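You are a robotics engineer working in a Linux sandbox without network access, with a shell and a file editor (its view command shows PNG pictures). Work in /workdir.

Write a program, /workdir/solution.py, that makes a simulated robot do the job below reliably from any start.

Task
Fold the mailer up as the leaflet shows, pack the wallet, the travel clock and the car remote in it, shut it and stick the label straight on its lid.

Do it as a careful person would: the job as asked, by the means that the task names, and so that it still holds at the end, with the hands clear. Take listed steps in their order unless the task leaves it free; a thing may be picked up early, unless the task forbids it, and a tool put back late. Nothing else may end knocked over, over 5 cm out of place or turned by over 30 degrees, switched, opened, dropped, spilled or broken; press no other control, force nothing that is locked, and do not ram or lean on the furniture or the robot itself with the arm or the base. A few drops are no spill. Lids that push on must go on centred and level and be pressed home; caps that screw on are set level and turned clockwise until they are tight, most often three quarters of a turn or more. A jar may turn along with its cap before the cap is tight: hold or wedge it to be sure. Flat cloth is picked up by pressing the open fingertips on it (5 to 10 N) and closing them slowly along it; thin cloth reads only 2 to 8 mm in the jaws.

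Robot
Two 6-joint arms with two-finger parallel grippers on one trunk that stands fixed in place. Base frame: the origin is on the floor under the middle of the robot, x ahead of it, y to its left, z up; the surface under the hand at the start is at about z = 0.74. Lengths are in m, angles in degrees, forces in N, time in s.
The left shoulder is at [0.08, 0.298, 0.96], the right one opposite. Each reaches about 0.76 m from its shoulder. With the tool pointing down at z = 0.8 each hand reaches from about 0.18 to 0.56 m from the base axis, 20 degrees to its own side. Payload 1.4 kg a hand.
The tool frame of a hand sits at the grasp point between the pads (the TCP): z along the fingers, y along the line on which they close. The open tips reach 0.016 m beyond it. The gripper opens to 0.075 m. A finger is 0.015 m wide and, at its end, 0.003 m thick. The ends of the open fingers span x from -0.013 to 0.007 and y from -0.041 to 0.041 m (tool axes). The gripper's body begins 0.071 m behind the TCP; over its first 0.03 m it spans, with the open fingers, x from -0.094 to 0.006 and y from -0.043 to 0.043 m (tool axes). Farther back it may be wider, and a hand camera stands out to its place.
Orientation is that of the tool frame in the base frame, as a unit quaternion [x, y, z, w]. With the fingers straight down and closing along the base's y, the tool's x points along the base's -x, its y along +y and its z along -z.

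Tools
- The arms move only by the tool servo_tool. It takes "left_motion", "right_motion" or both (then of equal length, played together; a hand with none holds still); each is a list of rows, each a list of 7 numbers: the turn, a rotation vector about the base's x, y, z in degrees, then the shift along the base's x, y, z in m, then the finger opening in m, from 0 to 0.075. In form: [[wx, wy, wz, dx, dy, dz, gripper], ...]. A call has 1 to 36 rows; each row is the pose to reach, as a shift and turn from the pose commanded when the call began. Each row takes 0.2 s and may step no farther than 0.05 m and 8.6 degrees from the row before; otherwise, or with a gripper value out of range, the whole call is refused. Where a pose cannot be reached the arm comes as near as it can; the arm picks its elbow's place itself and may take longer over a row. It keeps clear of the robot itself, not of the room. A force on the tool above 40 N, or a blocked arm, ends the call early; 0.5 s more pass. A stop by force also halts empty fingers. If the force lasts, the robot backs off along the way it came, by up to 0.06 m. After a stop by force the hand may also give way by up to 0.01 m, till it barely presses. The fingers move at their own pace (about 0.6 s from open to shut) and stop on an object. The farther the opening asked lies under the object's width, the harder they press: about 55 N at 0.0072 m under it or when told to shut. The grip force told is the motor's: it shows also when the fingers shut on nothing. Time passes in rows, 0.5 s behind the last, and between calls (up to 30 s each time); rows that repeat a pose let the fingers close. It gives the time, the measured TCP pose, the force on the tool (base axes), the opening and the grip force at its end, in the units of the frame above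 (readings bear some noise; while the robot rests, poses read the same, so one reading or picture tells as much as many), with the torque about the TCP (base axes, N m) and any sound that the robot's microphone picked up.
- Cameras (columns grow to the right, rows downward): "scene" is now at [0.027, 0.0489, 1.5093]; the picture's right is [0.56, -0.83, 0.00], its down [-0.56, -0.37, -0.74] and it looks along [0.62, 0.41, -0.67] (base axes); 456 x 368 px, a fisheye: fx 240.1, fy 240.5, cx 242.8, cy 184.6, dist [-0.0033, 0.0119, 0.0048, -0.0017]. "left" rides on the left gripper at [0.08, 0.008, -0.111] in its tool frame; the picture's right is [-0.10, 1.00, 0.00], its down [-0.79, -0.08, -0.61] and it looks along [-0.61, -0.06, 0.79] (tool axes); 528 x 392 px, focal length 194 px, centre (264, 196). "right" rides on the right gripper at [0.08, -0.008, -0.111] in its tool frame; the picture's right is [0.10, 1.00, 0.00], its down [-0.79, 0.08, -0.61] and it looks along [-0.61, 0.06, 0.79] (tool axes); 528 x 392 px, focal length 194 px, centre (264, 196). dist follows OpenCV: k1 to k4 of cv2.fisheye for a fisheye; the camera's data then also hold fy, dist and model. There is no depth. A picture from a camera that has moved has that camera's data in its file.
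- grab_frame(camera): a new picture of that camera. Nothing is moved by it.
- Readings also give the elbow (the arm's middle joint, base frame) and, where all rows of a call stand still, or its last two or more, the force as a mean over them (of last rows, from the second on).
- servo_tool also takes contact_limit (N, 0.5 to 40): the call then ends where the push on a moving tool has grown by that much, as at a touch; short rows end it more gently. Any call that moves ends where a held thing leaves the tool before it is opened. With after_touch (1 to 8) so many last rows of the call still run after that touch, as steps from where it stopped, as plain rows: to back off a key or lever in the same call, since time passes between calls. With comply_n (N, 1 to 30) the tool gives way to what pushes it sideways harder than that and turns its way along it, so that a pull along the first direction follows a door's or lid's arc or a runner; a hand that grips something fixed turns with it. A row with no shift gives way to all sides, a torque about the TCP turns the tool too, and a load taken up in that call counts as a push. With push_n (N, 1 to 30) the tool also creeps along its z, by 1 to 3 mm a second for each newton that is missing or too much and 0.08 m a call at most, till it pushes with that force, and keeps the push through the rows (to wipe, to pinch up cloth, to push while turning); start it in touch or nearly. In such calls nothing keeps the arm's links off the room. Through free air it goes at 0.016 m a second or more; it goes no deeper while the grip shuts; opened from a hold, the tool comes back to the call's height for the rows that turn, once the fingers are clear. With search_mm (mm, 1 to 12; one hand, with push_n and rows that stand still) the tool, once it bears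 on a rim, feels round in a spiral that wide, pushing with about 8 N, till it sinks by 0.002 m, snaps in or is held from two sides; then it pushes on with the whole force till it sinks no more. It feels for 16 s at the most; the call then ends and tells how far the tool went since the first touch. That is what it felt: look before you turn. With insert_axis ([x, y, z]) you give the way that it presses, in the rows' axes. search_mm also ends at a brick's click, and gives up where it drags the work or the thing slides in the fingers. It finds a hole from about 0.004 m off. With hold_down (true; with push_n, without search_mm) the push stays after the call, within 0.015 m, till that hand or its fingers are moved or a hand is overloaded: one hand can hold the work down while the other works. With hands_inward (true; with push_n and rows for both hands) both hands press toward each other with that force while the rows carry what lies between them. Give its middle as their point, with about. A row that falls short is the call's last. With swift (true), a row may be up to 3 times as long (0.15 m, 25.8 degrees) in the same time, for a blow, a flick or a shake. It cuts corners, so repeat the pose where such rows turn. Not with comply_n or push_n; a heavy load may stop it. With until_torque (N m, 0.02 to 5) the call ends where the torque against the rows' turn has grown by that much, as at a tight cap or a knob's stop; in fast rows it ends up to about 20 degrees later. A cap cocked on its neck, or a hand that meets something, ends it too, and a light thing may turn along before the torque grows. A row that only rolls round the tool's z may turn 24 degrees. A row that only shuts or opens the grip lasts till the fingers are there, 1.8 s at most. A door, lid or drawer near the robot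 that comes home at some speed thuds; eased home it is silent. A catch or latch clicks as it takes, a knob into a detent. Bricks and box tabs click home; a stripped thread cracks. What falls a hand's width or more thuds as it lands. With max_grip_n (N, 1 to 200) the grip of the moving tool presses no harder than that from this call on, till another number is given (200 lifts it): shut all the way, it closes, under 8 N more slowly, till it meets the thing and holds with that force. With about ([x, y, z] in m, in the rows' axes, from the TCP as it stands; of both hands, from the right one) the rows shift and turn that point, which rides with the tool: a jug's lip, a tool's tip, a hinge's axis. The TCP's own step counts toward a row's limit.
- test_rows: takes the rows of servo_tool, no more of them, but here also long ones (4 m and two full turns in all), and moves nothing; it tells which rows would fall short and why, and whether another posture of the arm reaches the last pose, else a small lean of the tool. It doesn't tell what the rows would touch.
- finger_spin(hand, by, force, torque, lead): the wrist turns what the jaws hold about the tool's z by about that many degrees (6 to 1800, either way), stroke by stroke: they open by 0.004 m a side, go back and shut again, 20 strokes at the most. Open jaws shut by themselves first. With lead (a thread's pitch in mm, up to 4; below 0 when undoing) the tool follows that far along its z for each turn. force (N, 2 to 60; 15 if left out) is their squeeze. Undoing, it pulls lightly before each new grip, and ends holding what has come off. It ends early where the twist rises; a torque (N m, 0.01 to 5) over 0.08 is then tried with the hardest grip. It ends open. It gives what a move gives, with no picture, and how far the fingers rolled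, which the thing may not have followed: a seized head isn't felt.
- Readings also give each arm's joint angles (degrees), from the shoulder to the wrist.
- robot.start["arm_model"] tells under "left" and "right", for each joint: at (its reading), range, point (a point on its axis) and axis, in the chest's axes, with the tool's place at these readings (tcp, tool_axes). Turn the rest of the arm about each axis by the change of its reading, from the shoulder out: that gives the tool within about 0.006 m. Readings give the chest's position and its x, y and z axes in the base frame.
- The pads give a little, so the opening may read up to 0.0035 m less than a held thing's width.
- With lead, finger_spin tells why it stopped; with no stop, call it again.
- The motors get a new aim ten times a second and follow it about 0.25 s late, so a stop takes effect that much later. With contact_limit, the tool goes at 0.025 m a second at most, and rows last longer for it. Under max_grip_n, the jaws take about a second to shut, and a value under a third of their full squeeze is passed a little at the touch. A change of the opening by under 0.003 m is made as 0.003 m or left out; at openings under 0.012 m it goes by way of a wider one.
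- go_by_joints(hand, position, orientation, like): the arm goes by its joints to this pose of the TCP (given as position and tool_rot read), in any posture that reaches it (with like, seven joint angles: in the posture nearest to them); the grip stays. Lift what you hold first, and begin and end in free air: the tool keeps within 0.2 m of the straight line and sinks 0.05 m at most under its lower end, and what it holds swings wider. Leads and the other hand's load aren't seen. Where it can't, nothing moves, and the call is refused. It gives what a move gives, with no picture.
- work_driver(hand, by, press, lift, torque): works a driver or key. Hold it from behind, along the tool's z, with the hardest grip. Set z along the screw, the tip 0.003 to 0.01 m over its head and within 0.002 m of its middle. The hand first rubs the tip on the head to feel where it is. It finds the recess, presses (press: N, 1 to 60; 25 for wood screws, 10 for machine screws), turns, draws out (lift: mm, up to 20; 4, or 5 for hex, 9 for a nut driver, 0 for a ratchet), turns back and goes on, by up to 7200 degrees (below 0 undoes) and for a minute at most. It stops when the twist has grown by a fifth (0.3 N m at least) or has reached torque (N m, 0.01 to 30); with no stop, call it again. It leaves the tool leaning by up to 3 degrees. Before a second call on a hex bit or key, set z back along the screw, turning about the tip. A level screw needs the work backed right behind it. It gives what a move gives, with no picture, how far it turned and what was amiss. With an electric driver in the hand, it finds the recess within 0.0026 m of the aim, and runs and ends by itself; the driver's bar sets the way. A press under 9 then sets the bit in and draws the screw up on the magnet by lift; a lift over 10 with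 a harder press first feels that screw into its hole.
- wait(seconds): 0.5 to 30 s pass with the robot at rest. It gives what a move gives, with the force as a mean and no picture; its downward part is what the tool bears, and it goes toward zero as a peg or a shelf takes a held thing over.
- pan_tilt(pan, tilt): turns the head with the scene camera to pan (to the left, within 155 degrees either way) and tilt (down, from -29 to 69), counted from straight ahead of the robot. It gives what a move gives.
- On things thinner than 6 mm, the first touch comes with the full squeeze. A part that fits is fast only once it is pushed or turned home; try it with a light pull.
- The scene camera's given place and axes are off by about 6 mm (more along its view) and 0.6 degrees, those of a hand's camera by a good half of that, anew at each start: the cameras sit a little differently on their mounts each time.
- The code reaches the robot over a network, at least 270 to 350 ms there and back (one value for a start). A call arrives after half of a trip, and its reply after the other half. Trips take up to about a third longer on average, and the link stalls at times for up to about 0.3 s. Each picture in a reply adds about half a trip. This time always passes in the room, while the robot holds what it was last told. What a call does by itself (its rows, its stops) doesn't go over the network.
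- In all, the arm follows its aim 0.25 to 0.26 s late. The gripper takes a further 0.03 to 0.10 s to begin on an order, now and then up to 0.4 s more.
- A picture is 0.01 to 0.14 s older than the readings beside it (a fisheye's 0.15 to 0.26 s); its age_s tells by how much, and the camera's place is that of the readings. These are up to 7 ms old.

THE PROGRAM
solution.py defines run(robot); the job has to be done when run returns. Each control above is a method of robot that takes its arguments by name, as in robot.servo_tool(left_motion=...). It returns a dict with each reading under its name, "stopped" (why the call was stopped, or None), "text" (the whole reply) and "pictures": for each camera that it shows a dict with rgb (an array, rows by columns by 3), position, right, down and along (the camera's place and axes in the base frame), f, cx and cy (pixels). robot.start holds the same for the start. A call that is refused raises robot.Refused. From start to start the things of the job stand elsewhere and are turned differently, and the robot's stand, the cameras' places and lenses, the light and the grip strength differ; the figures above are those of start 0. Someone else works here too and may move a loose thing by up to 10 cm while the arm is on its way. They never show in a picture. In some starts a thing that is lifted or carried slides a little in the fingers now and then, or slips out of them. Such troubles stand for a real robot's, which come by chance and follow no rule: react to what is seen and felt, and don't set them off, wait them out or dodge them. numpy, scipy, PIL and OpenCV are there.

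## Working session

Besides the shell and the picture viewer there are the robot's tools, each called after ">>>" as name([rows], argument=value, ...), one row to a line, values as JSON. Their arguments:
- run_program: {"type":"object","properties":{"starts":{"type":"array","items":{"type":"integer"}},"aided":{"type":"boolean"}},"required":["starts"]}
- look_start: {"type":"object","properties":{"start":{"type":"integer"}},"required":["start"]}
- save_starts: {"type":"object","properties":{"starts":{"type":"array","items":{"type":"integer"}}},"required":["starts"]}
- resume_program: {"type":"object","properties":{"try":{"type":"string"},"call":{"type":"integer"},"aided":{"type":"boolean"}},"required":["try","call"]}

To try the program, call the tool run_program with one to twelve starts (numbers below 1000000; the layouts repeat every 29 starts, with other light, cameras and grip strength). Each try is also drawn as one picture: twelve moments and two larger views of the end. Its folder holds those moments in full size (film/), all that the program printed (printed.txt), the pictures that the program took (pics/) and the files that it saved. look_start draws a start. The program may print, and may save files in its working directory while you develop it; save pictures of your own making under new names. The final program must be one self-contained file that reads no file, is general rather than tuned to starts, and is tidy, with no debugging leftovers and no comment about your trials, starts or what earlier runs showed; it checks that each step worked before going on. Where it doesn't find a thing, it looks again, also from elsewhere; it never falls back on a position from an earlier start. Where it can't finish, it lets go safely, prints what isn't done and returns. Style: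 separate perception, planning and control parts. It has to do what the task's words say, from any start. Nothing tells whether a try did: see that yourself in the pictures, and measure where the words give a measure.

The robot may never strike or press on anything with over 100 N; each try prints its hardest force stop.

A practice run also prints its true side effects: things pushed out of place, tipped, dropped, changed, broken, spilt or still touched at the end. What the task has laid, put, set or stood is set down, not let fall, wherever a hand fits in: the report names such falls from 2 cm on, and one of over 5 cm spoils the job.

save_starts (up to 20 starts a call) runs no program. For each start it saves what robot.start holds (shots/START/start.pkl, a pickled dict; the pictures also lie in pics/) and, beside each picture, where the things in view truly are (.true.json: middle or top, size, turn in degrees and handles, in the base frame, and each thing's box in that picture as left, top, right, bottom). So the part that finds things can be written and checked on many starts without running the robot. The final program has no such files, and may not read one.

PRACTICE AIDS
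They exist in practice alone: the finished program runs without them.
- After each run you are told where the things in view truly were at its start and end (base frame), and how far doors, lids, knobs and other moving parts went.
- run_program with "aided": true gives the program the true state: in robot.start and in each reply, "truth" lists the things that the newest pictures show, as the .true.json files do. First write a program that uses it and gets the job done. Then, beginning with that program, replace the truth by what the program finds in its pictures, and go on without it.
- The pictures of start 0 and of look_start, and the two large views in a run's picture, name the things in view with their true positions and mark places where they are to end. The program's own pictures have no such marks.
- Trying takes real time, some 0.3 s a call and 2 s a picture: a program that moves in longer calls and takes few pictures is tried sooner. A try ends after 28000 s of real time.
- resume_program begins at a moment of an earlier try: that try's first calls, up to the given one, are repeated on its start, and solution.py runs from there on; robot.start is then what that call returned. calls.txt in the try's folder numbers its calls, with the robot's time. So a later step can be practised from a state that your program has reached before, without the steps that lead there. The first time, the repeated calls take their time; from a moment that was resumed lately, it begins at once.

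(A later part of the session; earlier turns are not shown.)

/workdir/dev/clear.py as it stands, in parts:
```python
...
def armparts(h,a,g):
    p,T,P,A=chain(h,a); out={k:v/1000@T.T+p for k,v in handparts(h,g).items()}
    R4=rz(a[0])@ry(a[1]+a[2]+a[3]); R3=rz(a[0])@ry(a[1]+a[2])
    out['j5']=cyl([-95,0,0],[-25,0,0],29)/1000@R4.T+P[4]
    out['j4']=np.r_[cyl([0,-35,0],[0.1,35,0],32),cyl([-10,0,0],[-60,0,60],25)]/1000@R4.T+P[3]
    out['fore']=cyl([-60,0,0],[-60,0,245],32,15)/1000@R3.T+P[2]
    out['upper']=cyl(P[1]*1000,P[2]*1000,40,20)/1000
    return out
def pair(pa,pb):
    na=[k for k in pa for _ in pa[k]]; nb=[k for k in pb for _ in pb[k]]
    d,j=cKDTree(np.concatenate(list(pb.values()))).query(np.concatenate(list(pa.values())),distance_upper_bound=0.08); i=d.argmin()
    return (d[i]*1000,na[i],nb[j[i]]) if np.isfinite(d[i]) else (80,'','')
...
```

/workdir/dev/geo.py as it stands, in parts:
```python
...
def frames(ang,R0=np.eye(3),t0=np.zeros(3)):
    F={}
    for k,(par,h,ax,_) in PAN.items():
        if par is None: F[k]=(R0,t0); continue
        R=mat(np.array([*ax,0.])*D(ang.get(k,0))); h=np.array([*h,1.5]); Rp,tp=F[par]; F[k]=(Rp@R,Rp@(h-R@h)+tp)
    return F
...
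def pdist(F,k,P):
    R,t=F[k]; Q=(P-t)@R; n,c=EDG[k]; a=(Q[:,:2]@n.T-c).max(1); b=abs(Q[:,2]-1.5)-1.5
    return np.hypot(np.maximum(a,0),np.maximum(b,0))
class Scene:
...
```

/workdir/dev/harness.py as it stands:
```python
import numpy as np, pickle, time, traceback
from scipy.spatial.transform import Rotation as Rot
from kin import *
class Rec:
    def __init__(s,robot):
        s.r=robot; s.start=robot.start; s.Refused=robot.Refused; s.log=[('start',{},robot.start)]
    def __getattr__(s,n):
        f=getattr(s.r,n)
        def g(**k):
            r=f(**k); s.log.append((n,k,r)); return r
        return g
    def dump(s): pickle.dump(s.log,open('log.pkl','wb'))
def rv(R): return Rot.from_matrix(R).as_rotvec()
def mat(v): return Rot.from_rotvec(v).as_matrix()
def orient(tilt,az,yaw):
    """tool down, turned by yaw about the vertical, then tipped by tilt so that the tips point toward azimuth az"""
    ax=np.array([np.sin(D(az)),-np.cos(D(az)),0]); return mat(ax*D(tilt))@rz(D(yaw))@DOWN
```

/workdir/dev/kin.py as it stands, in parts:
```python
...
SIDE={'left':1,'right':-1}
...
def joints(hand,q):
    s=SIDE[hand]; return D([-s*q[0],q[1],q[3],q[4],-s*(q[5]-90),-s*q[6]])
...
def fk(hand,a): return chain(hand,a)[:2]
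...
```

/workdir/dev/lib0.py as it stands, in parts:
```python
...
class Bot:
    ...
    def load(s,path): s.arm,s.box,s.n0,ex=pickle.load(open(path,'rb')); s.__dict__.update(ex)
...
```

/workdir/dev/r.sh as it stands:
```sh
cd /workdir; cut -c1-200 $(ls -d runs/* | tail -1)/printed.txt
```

```bash
cd /workdir; sh dev/r.sh | head -12
```

```text
free bw=79 fw=81 liw=47 lwt=4 riw=49 [ 0 -1  1] 0 0
anchor l [-39 -49  32] [-2 -3 17] bw=78 fw=90 liw=47 lwt=4 [2 1 1] 0 0
at be r [132  92  34] [ 1 -2  2] bw=78 fw=90 riw=49 [0 0 2] 0 0
be r [63 47 50] [ 2 -1  1] bw=57 fw=90 rbe=140 [0 0 1] 0 0
rest r [117  37 105] [-1  0 -2] bw=59 fw=90 rbe=81 riw=49 [0 0 1] 0 0
fe r [ 64 -29  41] [1 0 2] bw=59 fw=90 rbe=81 rfe=158 riw=49 [0 0 2] 0 0
rest r [118 -17 102] [-1  1 -2] bw=59 fw=90 rbe=81 rfe=92 riw=49 [0 0 1] 0 0
NOTE the left forearm leant on something, up to 7 N 
bw r [ 67  42 193] [ 0  9 -1] bw=90 fw=90 lwt=4 tf=2 [ 4 -2  2] -2 1
NOTE the left forearm leant on something, up to 6 N 
rest r [172  87 187] [ 0  1 -1] bw=79 fw=90 lwt=4 rfe=92 [ 4 -2  2] -2 0
pinch r [205  -1  38] [1 1 1] bw=79 fw=90 rbe=81 rfe=92 riw=49 [0 0 2] 0 0
```

```bash
cd /workdir/dev; cat > t16.py <<'EOF'
from lib4 import *
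import clear
L=pickle.load(open('../runs/063_start11/log.pkl','rb'))
S=geo.Scene([0.409,0.03,-90])
for i,(n,k,r) in enumerate(L):
    t=[l for l in r.get('text','').split('\n') if 'leant' in l]
    if not t and i not in (33,): continue
    A={h:dict(h=h,a=(a:=joints(h,r[h+'_joint angles'])),parts=clear.armparts(h,a,r[h+'_width']),tip=fk(h,a)[0]) for h in SIDE}
    F=frames(dict(fw=90,bw=90 if 'left' in str(t) else 79,liw=50,riw=50))
    print(i,t,fmt(clear.pair(A['left']['parts'],A['right']['parts'])))
    for h in SIDE:
        for part in ('j5','j4','fore','motor','cam'):
            Q=(A[h]['parts'][part]-S.c)@S.M*1000; d=min((geo.pdist(F,k,Q).min(),k) for k in F)
            o='right' if h=='left' else 'left'; e=clear.pair({part:A[h]['parts'][part]},A[o]['parts'])
            if min(d[0],e[0])<45: print('   ',h,part,'%.0f %s'%d,fmt(e))
EOF
python3 t16.py
```

```text
21 ['the left forearm leant on something, up to 7 N'] 65:rail/f+
    left j5 3 tf 73:j5/f-
    left j4 40 tf 80:/
22 ['the left forearm leant on something, up to 6 N'] 80:/
    left j5 3 tf 80:/
    left j4 40 tf 80:/
29 ['the right forearm leant on something, up to 7 N'] 3:j5/j5
    left j5 44 tf 3:j5/j5
    left j4 80 tf 5:j4/j5
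    left motor 56 fw 44:motor/rail
    right j5 48 tf 3:j5/j5
    right j4 85 tf 28:j4/j4
    right motor 46 tf 45:motor/j5
30 ['the right forearm leant on something, up to 5 N'] 80:/
    left j5 44 tf 80:/
33 [] 80:/
    left j5 44 tf 80:/
```

```bash
cd /workdir; ls; ls dev; wc -l dev/lib*.py dev/geo.py dev/clear.py dev/kin.py dev/flatfit.py; cat solution.py
```

```text
dev
pics
runs
shots
solution.py
start0
v
__pycache__
clear.py
d1.py
d2.py
dry.py
flatfit.py
geo.py
harness.py
kin.py
lib0.py
lib1.py
lib2.py
lib3.py
lib4.py
opt.py
out.sh
p4.pkl
p4b.pkl
r.sh
res.sh
s_left.py
show.py
t1.py
t10.py
t11.py
t12.py
t13.py
t14.py
t15.py
t16.py
t2.py
t3.py
t4.py
t5.py
t6.py
t7.py
t8.py
t9.py
util.py
view.py
  126 dev/lib0.py
   31 dev/lib1.py
   36 dev/lib2.py
   50 dev/lib3.py
  133 dev/lib4.py
   90 dev/geo.py
   38 dev/clear.py
   31 dev/kin.py
   38 dev/flatfit.py
  573 total
import sys; sys.path.insert(0,'/workdir/dev')
from lib4 import *
def run(robot):
    b=Bot(robot); b.load('/workdir/runs/050_start11/walls.pkl'); R,L=Side(b,1),Side(b,-1)
    try:
        b.retrue(); st=dict(fw=81,bw=79,liw=50,riw=50); b.exp=st; b.skip=('liw','fw')
        b.move(l=[grip(L,72,g=0),grip(L,72,g=30),grip(L,55,g=30),grip(L,55,g=30,r=130)],hold=3); b.goto(l=L.P([150,-40,170],10,30,45,30)); b.st('free',''); b.retrue()
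        holdfront(L); st['fw']=90; b.st('anchor','l'); b.retrue()
        ears(R,st,79); repush(R); b.retrue(); b.exp=st; hoist(R); b.save('raisedR'); roll(R); b.save('rolledR')
    finally: b.r.dump()
```

```bash
cd /workdir; cat dev/lib0.py dev/lib1.py
```

```text
"""experiment library"""
import numpy as np, cv2, pickle, time
from scipy.optimize import least_squares
from scipy.spatial.transform import Rotation as Rot
from kin import *
from harness import Rec, orient, mat, rv
import flatfit as ff
from util import camR, project, ray, onplane
np.set_printoptions(suppress=True,linewidth=200,precision=3)
CAM={h:(mat(D(v)),np.array([0.08,0.008*SIDE[h],-0.111])) for h,v in (('left',[-28.47,-31.35,91.76]),('right',[-30.6,-27.71,81.09]))}
K=np.array([194.55,263.5,195.5,0]); SAG=D([0,0.05,0.05,0.48,1.1,1.1]); TZ=0.74
def grav(h,a):
    p,R,P,A=chain(h,a)
    C=np.array([(P[1]+P[2])/2,(P[2]+P[3])/2,(P[3]+P[4])/2,P[4],P[4]+R@[0.005,0,0.08]]); m=np.array([1.47,0.98,0.47,0.4,0.7])*9.81
    out=np.zeros(6)
    for j in range(1,6):
        d=m[j-1:]@(C[j-1:]-P[j]); out[j]=-d[1]*A[j,0]+d[0]*A[j,1]
    return out
class Arm:
    def __init__(s,h): s.h=h; s.x=np.zeros(18); s.b0=np.array([0.06,0.3*SIDE[h],0.96]); s.cmd=None; s.g=0.075; s.goal=None
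    def pose(s,a,x=None,tau=None):
        x=s.x if x is None else x
        p,T=fk(s.h,a+D(x[:6])+SAG*(grav(s.h,a) if tau is None else tau)); B=mat(D(x[12:15]))
        return B@(p-s.b0)+s.b0+x[15:18]/1000,B@T
    def cam(s,a,x=None,tau=None):
        x=s.x if x is None else x
        p,T=s.pose(a,x,tau); return T@mat(D(x[6:9]))@CAM[s.h][0],p+T@(CAM[s.h][1]+x[9:12]/1000)
    def solve(s,p,R,F=None):
        if F is not None:
            a,m=s.solve(p,R); t,T,P,A=chain(s.h,a); t=t+T@[0,0,0.016]
            return a+(np.cross(t-P,F)*A).sum(1)/STIFF,m
        B=mat(D(s.x[12:15])); a,m=ik(s.h,B.T@(np.asarray(p)-s.b0-s.x[15:18]/1000)+s.b0,B.T@R)
        a=a-D(s.x[:6]); return a-SAG*grav(s.h,a),m
STIFF=np.array([80,80,80,16,11.5,11.])
PRIOR=np.r_[0.7,1,1,1.5,1.5,3,[.25]*3,[3.5]*3,[.5]*3,[5]*3]
class Bot:
    def __init__(s,robot):
        s.r=Rec(robot); s.last=robot.start; s.arm={h:Arm(h) for h in SIDE}; s.box=np.zeros(3)
    def save(s,name):
        pickle.dump((s.arm,s.box,len(s.r.log)-1+getattr(s,'n0',0),{k:v for k,v in s.__dict__.items() if k.startswith('k_')}),open(name+'.pkl','wb')); print('CHECKPOINT',name,len(s.r.log)-1+getattr(s,'n0',0))
    def load(s,path): s.arm,s.box,s.n0,ex=pickle.load(open(path,'rb')); s.__dict__.update(ex)
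    def q(s,h):
        a=ik(h,np.array(s.last[h+'_position']),Rot.from_quat(s.last[h+'_tool_rot']).as_matrix())[0]
        return 0.5*(a+joints(h,s.last[h+'_joint angles']))
    def anchor(s,h,p,R):
        s.last=s.r.go_by_joints(hand=h,position=list(map(float,p)),orientation=Rot.from_matrix(R).as_quat().tolist()); s.arm[h].cmd=ik(h,np.array(p),R)[0]; s.arm[h].goal=(np.array(p,float),R)
    def play(s,paths,hold=1,**kw):
        """paths: hand -> list of (joint angles, grip)"""
        n=max(len(v) for v in paths.values())+hold
        paths={h:list(v)+[v[-1]]*(n-len(v)) for h,v in paths.items()}
        for i in range(0,n,36):
            args={}
            for h,v in paths.items():
                p0,R0=fk(h,s.arm[h].cmd); rows=[]
                for a,g in v[i:i+36]:
                    p,R=fk(h,a); rows.append([*map(float,np.degrees(rv(R@R0.T))),*map(float,p-p0),float(g)])
                args[h+'_motion']=rows; s.arm[h].cmd,s.arm[h].g=v[i:i+36][-1]
            s.last=s.r.servo_tool(**args,**kw)
            if s.last['stopped']:
                if 'held thing' not in s.last['stopped']: raise RuntimeError(s.last['stopped'])
                print('STOP',s.last['stopped'][:60]); back={}
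                for h,A in s.arm.items():
                    a=ik(h,np.array(s.last[h+'_position']),Rot.from_quat(s.last[h+'_tool_rot']).as_matrix())[0]; back[h]=[(a+(A.cmd-a)*k/5,A.g) for k in range(1,6)]; A.cmd=a
                Bot.play(s,back)
            for k in s.last:
                if not k.startswith(('left_','right_','chest','head pan','stopped','text','time_s','truth','pictures')) and 'joints allow' not in k: print('NOTE',k,s.last[k])
                if 'out of reach' in k: raise RuntimeError(k)
        return s.last
    def jpath(s,h,p,R,g=None,v=0.04):
        A=s.arm[h]; a0=A.cmd; a1,m=A.solve(p,R); g=A.g if g is None else g
        if m<0: print('UNREACHABLE',h,p,np.degrees(a1))
        for n in range(1,100):
            Q=[a0+(a1-a0)*i/n for i in range(n+1)]; P=[fk(h,a) for a in Q]
            if all(np.linalg.norm(P[i][0]-P[i+1][0])<v and np.linalg.norm(rv(P[i][1]@P[i+1][1].T))<D(8) for i in range(n)): break
        A.goal=(np.array(p,float),R); return [(a,g) for a in Q[1:]]
    def lpath(s,h,way,v=0.01,w=6,g=None):
        A=s.arm[h]; out=[]; g=A.g if g is None else g
        for wp in way:
            p,R=wp[:2]; g=wp[2] if len(wp)>2 and wp[2] is not None else g; F0=getattr(A,'F',np.zeros(3)); F=np.array(wp[3],float) if len(wp)>3 else np.zeros(3); A.F=F
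            p0,R0=A.goal; p=np.array(p,float); d=rv(R@R0.T); n=max(1,int(np.ceil(max(np.linalg.norm(p-p0)/v,np.linalg.norm(d)/D(w),np.linalg.norm(F-F0)/2.5))))
            for i in range(1,n+1):
                a,m=A.solve(p0+(p-p0)*i/n,mat(d*i/n)@R0,F0+(F-F0)*i/n); out.append((a,g))
                if m<0: print('UNREACHABLE',h,p,np.degrees(a))
            A.goal=(p,R)
        return out
    def go(s,h,p,R,g=None): return s.play({h:s.jpath(h,p,R,g)},2)
    def line(s,h,way,v=0.01,g=None,hold=2,**kw): return s.play({h:s.lpath(h,way,v,g=g)},hold,**kw)
    def pic(s,c):
        p=s.r.grab_frame(camera=c)['pictures'][c]
        if c in SIDE: p['q']=s.q(c); p['pose']=s.arm[c].cam(p['q'])
        p['tools']={h:s.arm[h].pose(s.q(h))+(s.last[h+'_width'],) for h in SIDE}; p['box']=s.box.copy()
        return p
    def calibrate(s,box):
        s.box=np.array(box,float); P,N=ff.samples(); obs=[]; rng=np.random.default_rng(0)
        M=rz(box[2]); c=np.array([box[0],box[1],TZ]); mid=c+M@[0,0.05,0]
        for h in SIDE:
            sd=SIDE[h]; s.go(h,[0.33,0.15*sd,0.97],DOWN)
            for tilt,az,yaw,z in [(0,0,0,.95),(35,-90,-30,.9),(35,0,0,.97),(20,-45,-120,.92),(30,60,-90,.9),(10,180,-45,.88),(40,-120,-70,.95),(25,-45,45,.95)]:
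                R=orient(tilt,az*sd,yaw*sd); v=R@[-0.2,0,0.98]; p=mid+v*(z-TZ)/v[2]-R@[0.05,0,0]; p[2]=z
                if s.arm[h].solve(p,R)[1]<0.05: print('skip',h,tilt,az,yaw); continue
                s.go(h,p,R); pc=s.pic(h); Rc,o=pc['pose']
                Rc,o,good,q,n,r=ff.fitpose(pc['rgb'],M.T@Rc,M.T@(o-c),K,P,N)
                if good.sum()>120 and r.std()<0.5: obs.append((h,pc['q'],Rc,o,grav(h,pc['q'])))
                else: print('bad fit',good.sum(),r.std())
            s.go(h,[0.33,0.15*sd,0.97],DOWN); s.go(h,[0.25,0.45*sd,1.0],orient(0,0,30*sd))
        def res(x):
            M=rz(box[2]+x[38]/1000); c=np.array([box[0]+x[36]/1000,box[1]+x[37]/1000,TZ]); out=[]
            for h,a,Rc,o,tau in obs:
                R2,o2=s.arm[h].cam(a,x[:18] if h=='left' else x[18:36],tau)
                out+=list((o2-M@o-c)*1000/0.45)+list(np.degrees(rv(R2@(M@Rc).T))/0.07)
            return np.r_[out,x[:18]/PRIOR,x[18:36]/PRIOR,x[36:]/np.array(s.boxprior)]
        x=least_squares(res,np.zeros(39)).x; print('cal',len(obs),res(x)[:-39].std(),x[36:]); print(x[:18]); print(x[18:36])
        s.arm['left'].x=x[:18]; s.arm['right'].x=x[18:36]; s.box=s.box+x[36:]/1000
        for h in SIDE: s.arm[h].goal=s.arm[h].pose(s.arm[h].cmd)
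    boxprior=[0.5,0.5,3]
    def W(s,p): return rz(s.box[2])@(np.array(p,float)/1000)+[s.box[0],s.box[1],TZ]
    def B(s,p): return rz(s.box[2]).T@(p-np.array([s.box[0],s.box[1],TZ]))*1000
    def tip(s,h,pb,tilt,az,yaw,pt=(0,0,0.016)):
        """tool pose with tool point pt at the box-frame point pb (mm); az, yaw in the frame in which the box stands at -90"""
        R=rz(s.box[2]+np.pi/2)@orient(tilt,az,yaw); return s.W(pb)-R@np.array(pt),R
    def where(s,h,pt=(0,0,0.016)):
        p,R=s.arm[h].pose(s.q(h)); return s.B(p+R@np.array(pt)).round(1)
    def rep(s,h,tag=''):
        A=s.arm[h]; print(tag,h[0],'cmd',s.B(A.goal[0]+A.goal[1]@[0,0,0.016]).round(1),'is',s.where(h),'dq',np.degrees(s.q(h)-A.cmd).round(2),'F',(rz(s.box[2]).T@s.last.get(h+'_mean force',s.last[h+'_contact_force'])).round(1),'w',s.last[h+'_width'])
    def truth(s):
        print('  truth',' '.join(''.join(w[0] for w in t['name'].split()[1:])+'=%.0f'%t['now'] for t in s.last.get('truth',[]) if abs(t.get('now',0))>0.6),[(t['centre'],t['yaw'],t['tilt']) for t in s.last.get('truth',[]) if t['name']=='mailer'])
"""experiment library, with friction feed-forward"""
from lib0 import *
import lib0
LAG=D([0.15,0.28,0.24,0.17,0.22,0.2])
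class Bot(lib0.Bot):
    verbose=False
    def play(s,paths,hold=1,**kw):
        out={}
        for h,v in paths.items():
            A=s.arm[h]; des=getattr(A,'des',A.cmd); sg=getattr(A,'sg',np.zeros(6)); o=[]
            for it in v:
                a,g=it[:2]; a0=it[2] if len(it)>2 else a
                sg=np.clip(sg+(a0-des)/D(0.08),-1,1); des=a0; o.append((a+sg*LAG,g))
            A.des,A.sg=des,sg; out[h]=o
        return super().play(out,hold,**kw)
    def lpath(s,h,way,v=0.01,w=6,g=None):
        A=s.arm[h]; out=[]; g=A.g if g is None else g
        for wp in way:
            p,R=wp[:2]; g=wp[2] if len(wp)>2 and wp[2] is not None else g; F0=getattr(A,'F',np.zeros(3)); F=np.array(wp[3],float) if len(wp)>3 else np.zeros(3); A.F=F
            p0,R0=A.goal; p=np.array(p,float); d=rv(R@R0.T); n=max(1,int(np.ceil(max(np.linalg.norm(p-p0)/v,np.linalg.norm(d)/D(w),np.linalg.norm(F-F0)/2.5)-1e-6)))
            for i in range(1,n+1):
                pi,Ri=p0+(p-p0)*i/n,mat(d*i/n)@R0
                a,m=A.solve(pi,Ri,F0+(F-F0)*i/n); out.append((a,g,A.solve(pi,Ri)[0]))
                if m<0: raise RuntimeError('UNREACHABLE %s %s %s'%(h,p,np.degrees(a).round()))
            A.goal=(p,R)
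        return out
    def Fb(s,f): return rz(s.box[2])@np.array(f,float)
    def rep(s,h,tag=''):
        A=s.arm[h]; print(tag,h[0],'cmd',s.B(A.goal[0]+A.goal[1]@[0,0,0.016]).round(1),'is',s.where(h),'F',(rz(s.box[2]).T@s.last.get(h+'_mean force',s.last[h+'_contact_force'])).round(1),'w',s.last[h+'_width'],s.last.get('sound',''))
    def ang(s):
        return {''.join(w[0] for w in t['name'].split()[1:]):t['now'] for t in s.last.get('truth',[]) if 'now' in t}
```

```bash
cd /workdir; cat dev/lib2.py dev/lib3.py
```

```text
"""experiment library: box-frame waypoints"""
from lib1 import *
import lib1, lib0
def solve(s,p,R,F=None,pt=(0,0,0.016)):
    B=mat(D(s.x[12:15])); a,m=ik(s.h,B.T@(np.asarray(p)-s.b0-s.x[15:18]/1000)+s.b0,B.T@R)
    a=a-D(s.x[:6]); a=a-SAG*grav(s.h,a)
    if F is not None:
        t,T,P,A=chain(s.h,a); tau=(np.cross(t+T@np.array(getattr(s,'pt',pt))-P,F)*A).sum(1); a=a+tau*(1/STIFF+SAG)
    return a,m
lib0.Arm.solve=solve
def cs(a): return np.cos(D(a)),np.sin(D(a))
class Bot(lib1.Bot):
    def T(s,p,tilt,az,yaw,g=0,F=(0,0,0),side=0,px=0,s_=0):
        """waypoint: fingertip (side 0: between the fingers, +-1: that finger's inner corner) at box point p"""
        pt=(px/1000,side*g/2000,0.016-s_/1000); return s.tip(None,p,tilt,az,yaw,pt)+(g/1000,s.Fb(F),pt)
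    def lpath(s,h,way,v=0.01,w=6,g=None):
        A=s.arm[h]; out=[]
        for wp in way:
            if len(wp)>4: A.pt=wp[4]
            out+=super().lpath(h,[wp],v,w,g)
        return out
    def goto(s,**k):
        s.play({{'l':'left','r':'right'}[h]:s.jpath({'l':'left','r':'right'}[h],*w[:3]) for h,w in k.items()},1)
    def move(s,v=0.01,hold=2,**k):
        s.play({{'l':'left','r':'right'}[h]:s.lpath({'l':'left','r':'right'}[h],w,v) for h,w in k.items()},hold)
    def st(s,tag='',hands='lr'):
        o=[]
        for h in SIDE:
            if h[0] in hands: o+=[h[0],s.where(h,getattr(s.arm[h],'pt',(0,0,0.016))).round().astype(int),(rz(s.box[2]).T@s.last.get(h+'_mean force',s.last[h+'_contact_force'])).round().astype(int)]
        m=[(s.B(np.array(t['centre'])).round().astype(int),round(t['yaw']-np.degrees(s.box[2])),t['tilt']) for t in s.last.get('truth',[]) if t['name']=='mailer']
        print(tag,*o,' '.join('%s=%.0f'%kv for kv in sorted(s.ang().items()) if abs(kv[1])>0.6),*(m[0] if m else ()),*[str(v) for k,v in s.last.items() if 'sound' in k or 'heard' in k])
    def look(s,*c):
        for k in c or ('scene',): s.pic({'l':'left','r':'right'}.get(k,k))
    def retrue(s):
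        for t in s.last.get('truth',[]):
            if t['name']=='mailer': s.box=np.array([*t['centre'][:2],D(t['yaw'])])
from lib2 import *
import lib2, lib0, geo
from geo import ori, frames, on, fmt
DRY=[None]
class Bot(lib2.Bot):
    exp=None; skip=()
    def __init__(s,robot):
        if robot is not None: return super().__init__(robot)
        s.r=type('R',(),{'dump':lambda s:0,'log':[]})(); s.worst={}
    def load(s,path):
        super().load(path)
        if DRY[0] is not None:
            old=s.box.copy(); s.box=np.array([*DRY[0][:2],D(DRY[0][2])]); M=rz(s.box[2]-old[2]); sh=lambda p: M@(p-[*old[:2],0])+[*s.box[:2],0]
            for h,A in s.arm.items():
                if A.goal[0][2]<0.97 and abs(A.goal[0][1])<0.3: A.goal=(sh(A.goal[0]),M@A.goal[1]); A.des=A.cmd=A.solve(*A.goal)[0]
    def P(s,p,R,g=0,F=(0,0,0),side=0,d=0,px=0):
        pt=np.array((px/1000,side*g/2000,0.016-d/1000)); R=rz(s.box[2]+np.pi/2)@R
        return s.W(p)-R@pt,R,g/1000,s.Fb(F),pt
    def tr(s,name='mailer'):
        for t in s.last.get('truth',[]):
            if t['name']==name: return t
    def play(s,paths,hold=1,**kw):
        if DRY[0] is None: return super().play(paths,hold,**kw)
        S=geo.Scene([*s.box[:2],np.degrees(s.box[2])]); n=max(map(len,paths.values()))
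        def put(k,v): s.worst[k]=min(s.worst.get(k,(1e9,)),v)
        for i in sorted({*range(0,n,3),n-1}):
            A={}
            for h,v in paths.items(): it=v[min(i,len(v)-1)]; s.arm[h].cmd,s.arm[h].g=it[:2]; s.arm[h].des=it[2] if len(it)>2 else it[0]
            for h in SIDE:
                a=s.arm[h].cmd; A[h]=dict(h=h,a=a,parts=geo.armparts(h,a,s.arm[h].g))
                if h not in paths: continue
                lim=np.minimum(a-LO,HI-a); put(h[0]+'m',(np.degrees(lim.min()),'J%d'%(lim.argmin()+1))); put(h[0]+'p',geo.plat(A[h]))
                d=np.linalg.norm(fk(h,a)[0]-fk(h,s.arm[h].des)[0])*1000; put(h[0]+'o',(140-d,'offset'))
                if a[2]<D(30): put(h[0]+'e',(np.degrees(a[2])-14,'far'))
            put('aa',geo.pair(A['left']['parts'],A['right']['parts']))
            if s.exp is not None:
                F=s.exp(i/max(1,n-1)) if callable(s.exp) else s.exp; F=F if 'base' in F else frames(F)
                for h in SIDE:
                    p,R=s.arm[h].pose(getattr(s.arm[h],'des',s.arm[h].cmd)); a=ik(h,p,R)[0]
                    put(h[0]+'b',S.vsbox(dict(h=h,a=a,parts=geo.armparts(h,a,s.arm[h].g),tip=p+R@[0,0,0.016]),F,s.skip,28))
    def st(s,tag='',hands='lr'):
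        if DRY[0] is None: return super().st(tag,hands)
        o=[k+'='+fmt(v) for k,v in s.worst.items() if v[0]<{'a':20,'m':6,'e':8,'p':10,'b':8,'o':10}[k[1]]]; s.worst={}
        if o: print('  ',tag,*o)
    def look(s,*c):
        if DRY[0] is None: super().look(*c)
    def save(s,n):
        if DRY[0] is None: super().save(n)
    def retrue(s):
        if DRY[0] is None: super().retrue()
```

```bash
cd /workdir; cat dev/lib4.py
```

```text
from lib3 import *
import lib3
I=lambda a,x,y: float(np.interp(a,x,y))
class Side:
    """waypoints written for the right hand working, mirrored for s=-1; w = worker, h = holder"""
    def __init__(z,b,s): z.b=b; z.s=s; z.n={'w':'r' if s>0 else 'l','h':'l' if s>0 else 'r'}
    def P(z,p,fwd,lean,yaw,g=0,F=(0,0,0),side=0,px=0,d=0,head=0):
        s=z.s; return z.b.P([s*p[0],p[1],p[2]],ori(fwd,s*lean,s*yaw,s*head),g,(s*F[0],F[1],F[2]),s*side,d,px)
    def move(z,v=0.01,hold=2,**k): z.b.move(v,hold,**{z.n[a]:w for a,w in k.items()})
    def goto(z,**k): z.b.goto(**{z.n[a]:w for a,w in k.items()})
    def H(z,x,y,h,F=(0,0,0),fw=0,ln=-30,yaw=-90): return z.P([x,y,h],fw,ln,yaw,0,F,px=5)
def wait(b,t):
    if DRY[0] is None: b.last=b.r.wait(seconds=t)
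def rotx(a): return rx(D(a))
def Q(S,p,R,g=0,F=(0,0,0),side=0,d=16,px=0):
    """waypoint with the tool's axes R given in the box frame for the right hand; mirrored for the left"""
    s=S.s; b=S.b; M=np.diag([s,1,1.]); R=M@R@np.diag([1,s,1.])
    return b.P(M@np.array(p,float),rz(-np.pi/2)@R,g,M@np.array(F,float),s*side,d,px)
def bo(*a): return rz(np.pi/2)@ori(*a)
def prise(S,N=8,top=100):
    E=lambda x,z,n=0,d=0: S.P([x,-22,z],10,10,0,25,(-n,0,-d),-1,5)
    H=lambda z,F=(0,0,0): S.H(142,10,z,F,10,-35,0)
    S.goto(w=E(256,60)); S.goto(h=H(50))
    def A(a,r=70.2,k=1):
        c,s=cs(a); n=k*I(a,[30,70],[N,4]); f=k*min(1.7,a*0.16)
        return S.P([176+r*c,-22,0.5+r*s],10,I(a,[0,100],[10,20]),0,25,(-n*c-f*s,0,f*c-n*s),-1,5)
    S.move(h=[H(3),H(3,[2,0,-14])],w=[E(256,10),E(256,1),E(256,1,0,1.5)],hold=0)
    S.move(0.003,w=[E(249,0,2,1.5),E(246,0,4,3)],hold=0)
    S.move(h=[H(3,[N-4,0,-10-N])],w=[E(246,0,N,3)])
    S.move(0.004,w=[A(a) for a in range(4,41,4)]); S.b.st('p40','')
    S.move(0.006,h=[H(3,[2,0,-14])],w=[A(a) for a in range(45,top+1,5)]); S.b.st('peak','')
    S.move(w=[A(top,k=0),A(top,95,0)]); S.b.st('rest','')
    S.move(h=[H(3),H(60)],w=[S.P([240,-22,110],10,10,0,25)])
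def grip(S,a=90,fw=0,g=0,r=48,y=0,tilt=0,fz=0,lift=0,off=0,dy=0):
    """hand on the inner wall that stands at a; the base tilted about its front (tilt>0) or back (tilt<0) hinge"""
    c,s=cs(a); p=np.array([175+r*c+off*s,y,2+r*s-off*c]); R=ry(D(90-a))@bo(fw,0,0)
    h=np.array([0,-49 if tilt>0 else 49,1.5]); T=rotx(tilt)
    return Q(S,T@(p-h)+h+[0,dy,lift],T@R,g,(0,0,-fz))
def _ang(s):
    T={''.join(w[0] for w in t['name'].split()[1:]):t for t in s.last.get('truth',[]) if 'now' in t}; o={k:t['now'] for k,t in T.items()}
    for k,t in T.items():
        if k[1:] in('fe','be') and k[1]+'w' not in o:
            a=rz(s.box[2]).T@t['axis']; a=a*(1 if k[0]=='l' else -1)*(1 if k[1]=='b' else -1); o[k[1]+'w']=np.degrees(np.arctan2(a[2],a[1]*(1 if k[1]=='b' else -1)))
    return {k:v for k,v in o.items() if abs(v)>1.5}
Bot.ang=_ang
def axes(u,n):
    """tool axes: z along u, y as near n as can be"""
    z=np.array(u,float); z/=np.linalg.norm(z); y=n-z*(z@n); y/=np.linalg.norm(y); return np.stack([np.cross(y,z),y,z],1)
def sweep(b,key,a0,a1,**k): b.exp=lambda t: {**k,key:a0+(a1-a0)*t}
def front(S,a,f=1,x=-50,off=0):
    c,s=cs(a); F=f*I(a,[40,80,145],[0.5,3,3.5])
    if a<90: p=[x,-49-72*c-1.5*s-3-off,1.5+72*s-15]; F=(0,F,0)
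    else: p=[x,-49-57*c-4.5*s,1.5+57*s-3*c]; F=(0,F*s,F*c)
    return Q(S,p,bo(18,15,90),0,F,d=0)
def back(S,a,f=1,x=62,r=192,g=50,off=0):
    c,s=cs(a); n=np.array([0,-s,c]); u=bo(I(a,[35,90,145],[25,0,10]),I(a,[35,90,145],[55,55,35]),0)[:,2]
    F=f*I(a,[35,80,145],[0.3,1.2,1.3]); gap=1.5+off+(83-x)*max(0,-u@n)/abs(u[0])
    return Q(S,np.array([x,49+r*c,1.5+r*s])-gap*n,axes(u,n),g,F*n,side=-1,d=0)
def ear(S,k,a,w,f=1,r=38,v=33,off=0):
    """k: 'f' or 'b'; w: the wall's angle at rest"""
    c,s=cs(a); F=f*I(a,[0,15,150],[0,1.8,2.8]); ang={k+'w':w+F*c*v*0.18,'r'+k+'e':a}; Re,te=frames(ang)['r'+k+'e']; n=Re[:,2]
    if k=='f': R=bo(I(a,[0,60,150],[28,32,25]),I(a,[0,60,150],[30,30,52]),I(a,[0,60,150],[-45,-45,-25]))
    else: x=[0,20,40,60,85]; R=bo(I(a,x,[-18,-18,-15,30,48]),I(a,x,[60,58,50,42,30]),I(a,x,[45,45,25,-15,-30]))
    gap=abs(n@R[:,0])*6.5+abs(n@R[:,1])*3+off
    return Q(S,Re@[95+r,(49+v)*(1 if k=='b' else -1),-gap]+te,R,0,F*n,d=0)
def side(S,ow,iw,g=0,n=0,fw=25,r=48):
    """pinch on the inner wall with the outer wall raised by ow"""
    c,s=cs(ow); c2,s2=cs(ow+iw); p=[98+77*c+r*c2,0,2+77*s+r*s2]
    return Q(S,p,ry(D(90-ow-iw))@bo(fw,0,0),g,(-n*c,0,-n*s))
def fork(S,x,z,g=75,F=(0,0,0),fw=27,y=2,ln=0): return Q(S,[x,y,z],bo(fw,ln,0),g,F,side=1,d=0)
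def palm(S,x,z,g,f=0,fw=44,y=-32): return Q(S,[x,y,z],bo(fw,0,0),g,(0,0,-f),d=76,px=8)
def setgrip(b,h,n):
    if DRY[0] is None: A=b.arm[h]; b.play({h:[(A.cmd,A.g,A.des)]},0,max_grip_n=n)
def heard(b,n0): return DRY[0] is None and any('click' in str(r.get('heard','')) for _,_,r in b.r.log[n0:])
def roll(S):
    b=S.b; h={'r':'right','l':'left'}[S.n['w']]; w=S.n['w']
    def K(x,z,ln,g=75,F=(0,0,0),y=5): return Q(S,[x,y,z],ry(D(ln))@bo(36,0,0),g,F,side=1,d=0)
    def V(ow,th,L,F=2):
        u=np.array(cs(ow)); n=np.array([-u[1],u[0]]); t=I(th,[105,170],[12,55]); A=[98,1.5]+72*u+6*np.array(cs(ow+t))
        P=A+48*np.array(cs(ow+th))+2*np.array(cs(ow+th-90)); O=[98,1.5]+L*u-1.5*n; d=O-P
        return K(*P,np.degrees(np.arctan2(-d[1],d[0])),np.hypot(*d),(F*n[0],0,F*n[1]),I(th,[105,170],[5,10]))
    S.move(0.02,w=[K(215,150,50),K(200,85,50)]); b.st('near',w)
    S.move(0.006,w=[K(x,z,50,F=F) for x,z,F in [(134,97,(-1,0,0)),(112,83,(-1,0,-1))]]); b.st('over',w)
    S.move(0.006,w=[V(45,105,66,1)],hold=3); b.st('caught',w); b.look(S.n['h'])
    S.move(0.005,w=[V(a,I(a,[45,65],[105,98]),I(a,[45,70],[66,55])) for a in range(50,91,5)]); b.st('up',w)
    S.move(0.004,w=[V(90,t,I(t,[100,165],[55,29]),1) for t in range(105,166,5)],hold=3); b.st('165',w)
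    S.move(w=[palm(S,95,88,16)],hold=5); b.st('16',w)
    setgrip(b,h,8); S.move(w=[palm(S,95,82,0)],hold=8); b.st('shut',w); n0=len(b.r.log)
    for z,f in((76,3),(75,14),(75,22),(75,30)):
        S.move(0.003,w=[palm(S,95,z,0,f)],hold=3); b.st('z%d f%d'%(z,f),w)
        if heard(b,n0): break
    else:
        S.move(w=[palm(S,95,75,16,30)],hold=6); b.st('open',w)
    S.move(w=[palm(S,95,80,25)],hold=4); setgrip(b,h,200); S.move(w=[palm(S,95,160,25)]); b.st('rest',w)
def _tips():
    s=np.arange(0,50,1.5); x0=np.interp(s,[0,56],[-7,-52]); x1=np.interp(s,[0,76],[6,10]); t=np.interp(s,[0,20,40,55],[3,7,12,18])
    return np.concatenate([np.stack([x,k*t,-s],1) for x in (x0,x1,(x0+x1)/2) for k in (1,-1)])
TIPS=_tips()
def push(S,k,ang,uv,R,F=0,off=0,inward=0):
    """shut fingertips behind the flat point uv of panel k, just touching it"""
    Re,te=frames(ang)[k]; L=TIPS@R.T@Re; n,c=geo.EDG[k]; ins=((L[:,:2]+uv)@n.T-c).max(1)<0; ins[0]=True
    return Q(S,Re@[*uv,-L[ins,2].max()-off]+te,R,0,F*Re[:,2]-inward*Re[:,0],d=0)
def ear(S,k,a,w,f=1,r=37,v=38,off=0,give=0.18):
    c,s=cs(a); F=f*I(a,[0,15,150],[0,1.8,2.8]); ang={k+'w':w+F*c*v*give,'r'+k+'e':a}
    if k=='f': R=bo(I(a,[0,60,150],[28,32,25]),I(a,[0,60,150],[30,30,52]),I(a,[0,60,150],[-45,-45,-25]))
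    else: R=bo(50,I(a,[0,20,110,150],[30,24,26,12]),I(a,[0,20,60,110,150],[-38,-30,-30,-15,0]))
    return push(S,'r'+k+'e',ang,np.array([95+r,(49+v)*(1 if k=='b' else -1)]),R,F,off,f*I(a,[0,10,30,50],[0,1.5,1.5,0]) if k=='b' else 0)
def fpin(S,g,f=0,up=0,a=90,x=38):
    c,s=cs(a); r=32+up; return Q(S,[x+up*0.5,-49-r*c,1.5+r*s],rotx(90-a)@bo(0,28,90),g,(0,0,-f),d=0)
def holdfront(S,a=81,f=16):
    S.goto(w=fpin(S,30,up=110,a=a)); S.move(w=[fpin(S,30,a=a)]); S.move(w=[fpin(S,0,a=a)],hold=4); S.move(w=[fpin(S,0,4),fpin(S,0,f)])
def dropfront(S):
    S.move(w=[fpin(S,0)]); S.move(w=[fpin(S,30)],hold=3); S.move(0.02,w=[fpin(S,30,up=110)])
def ears(S,st,bw):
    b=S.b; w=S.n['w']; b.exp=st; b.skip=('fw',w+'be',w+'fe')
    E=lambda k,a,*p,**kw: ear(S,k,a,bw if k=='b' else 90,*p,give=0.18*(k=='b' and bw<85),**kw)
    S.goto(w=S.P([200,60,110],50,30,-38)); S.move(0.02,w=[E('b',0,0,off=14,r=60,v=50),E('b',0,0,off=4)]); b.st('at be',w); b.exp=None
    S.move(0.005,w=[E('b',a) for a in range(5,146,5)]); b.st('be',w)
    wait(b,3); S.move(w=[E('b',a,0) for a in range(140,69,-10)]+[E('b',70,0,v=100,off=10)]); b.st('rest',w)
    S.goto(w=E('f',0,v=100,off=15)); S.move(w=[E('f',0,off=12)])
    S.move(0.005,w=[E('f',a) for a in range(5,150,5)]); b.st('fe',w)
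    wait(b,3); S.move(w=[E('f',a,0) for a in range(140,69,-10)]+[E('f',70,0,v=100,off=10)]); b.st('rest',w)
    st.update({w+'fe':88,w+'be':88})
def repush(S,a0=55):
    S.goto(w=S.P([200,60,200],20,40,90,50)); S.goto(w=back(S,a0,0,x=120,off=10)); S.move(w=[back(S,a0,0,off=10)])
    S.move(0.015,w=[back(S,a) for a in range(a0+5,101,5)]); S.b.st('bw',S.n['w']); S.move(0.015,w=[back(S,a,0) for a in range(95,79,-5)]+[back(S,80,0,off=20),back(S,80,0,x=170,off=20)]); S.b.st('rest',S.n['w'])
def hoist(S):
    b=S.b; w=S.n['w']
    S.goto(w=S.P([230,20,170],10,40,30,30)); S.goto(w=side(S,0,50,30,r=110)); S.move(w=[side(S,0,50,30)]); S.move(w=[side(S,0,50)],hold=4); b.st('pinch',w); b.exp=None
    S.move(w=[side(S,0,a) for a in range(55,91,5)])
    S.move(w=[side(S,a,90,n=0) for a in range(5,26,5)]); b.st('ow25',w)
    S.move(w=[side(S,a,min(90,115-a),n=3) for a in range(30,71,5)]); b.st('ow',w)
    S.move(w=[side(S,a,50) for a in range(65,34,-5)]); S.move(w=[side(S,35,50,30)],hold=4); S.move(w=[side(S,35,50,30,r=110)]); b.st('rest',w)
```

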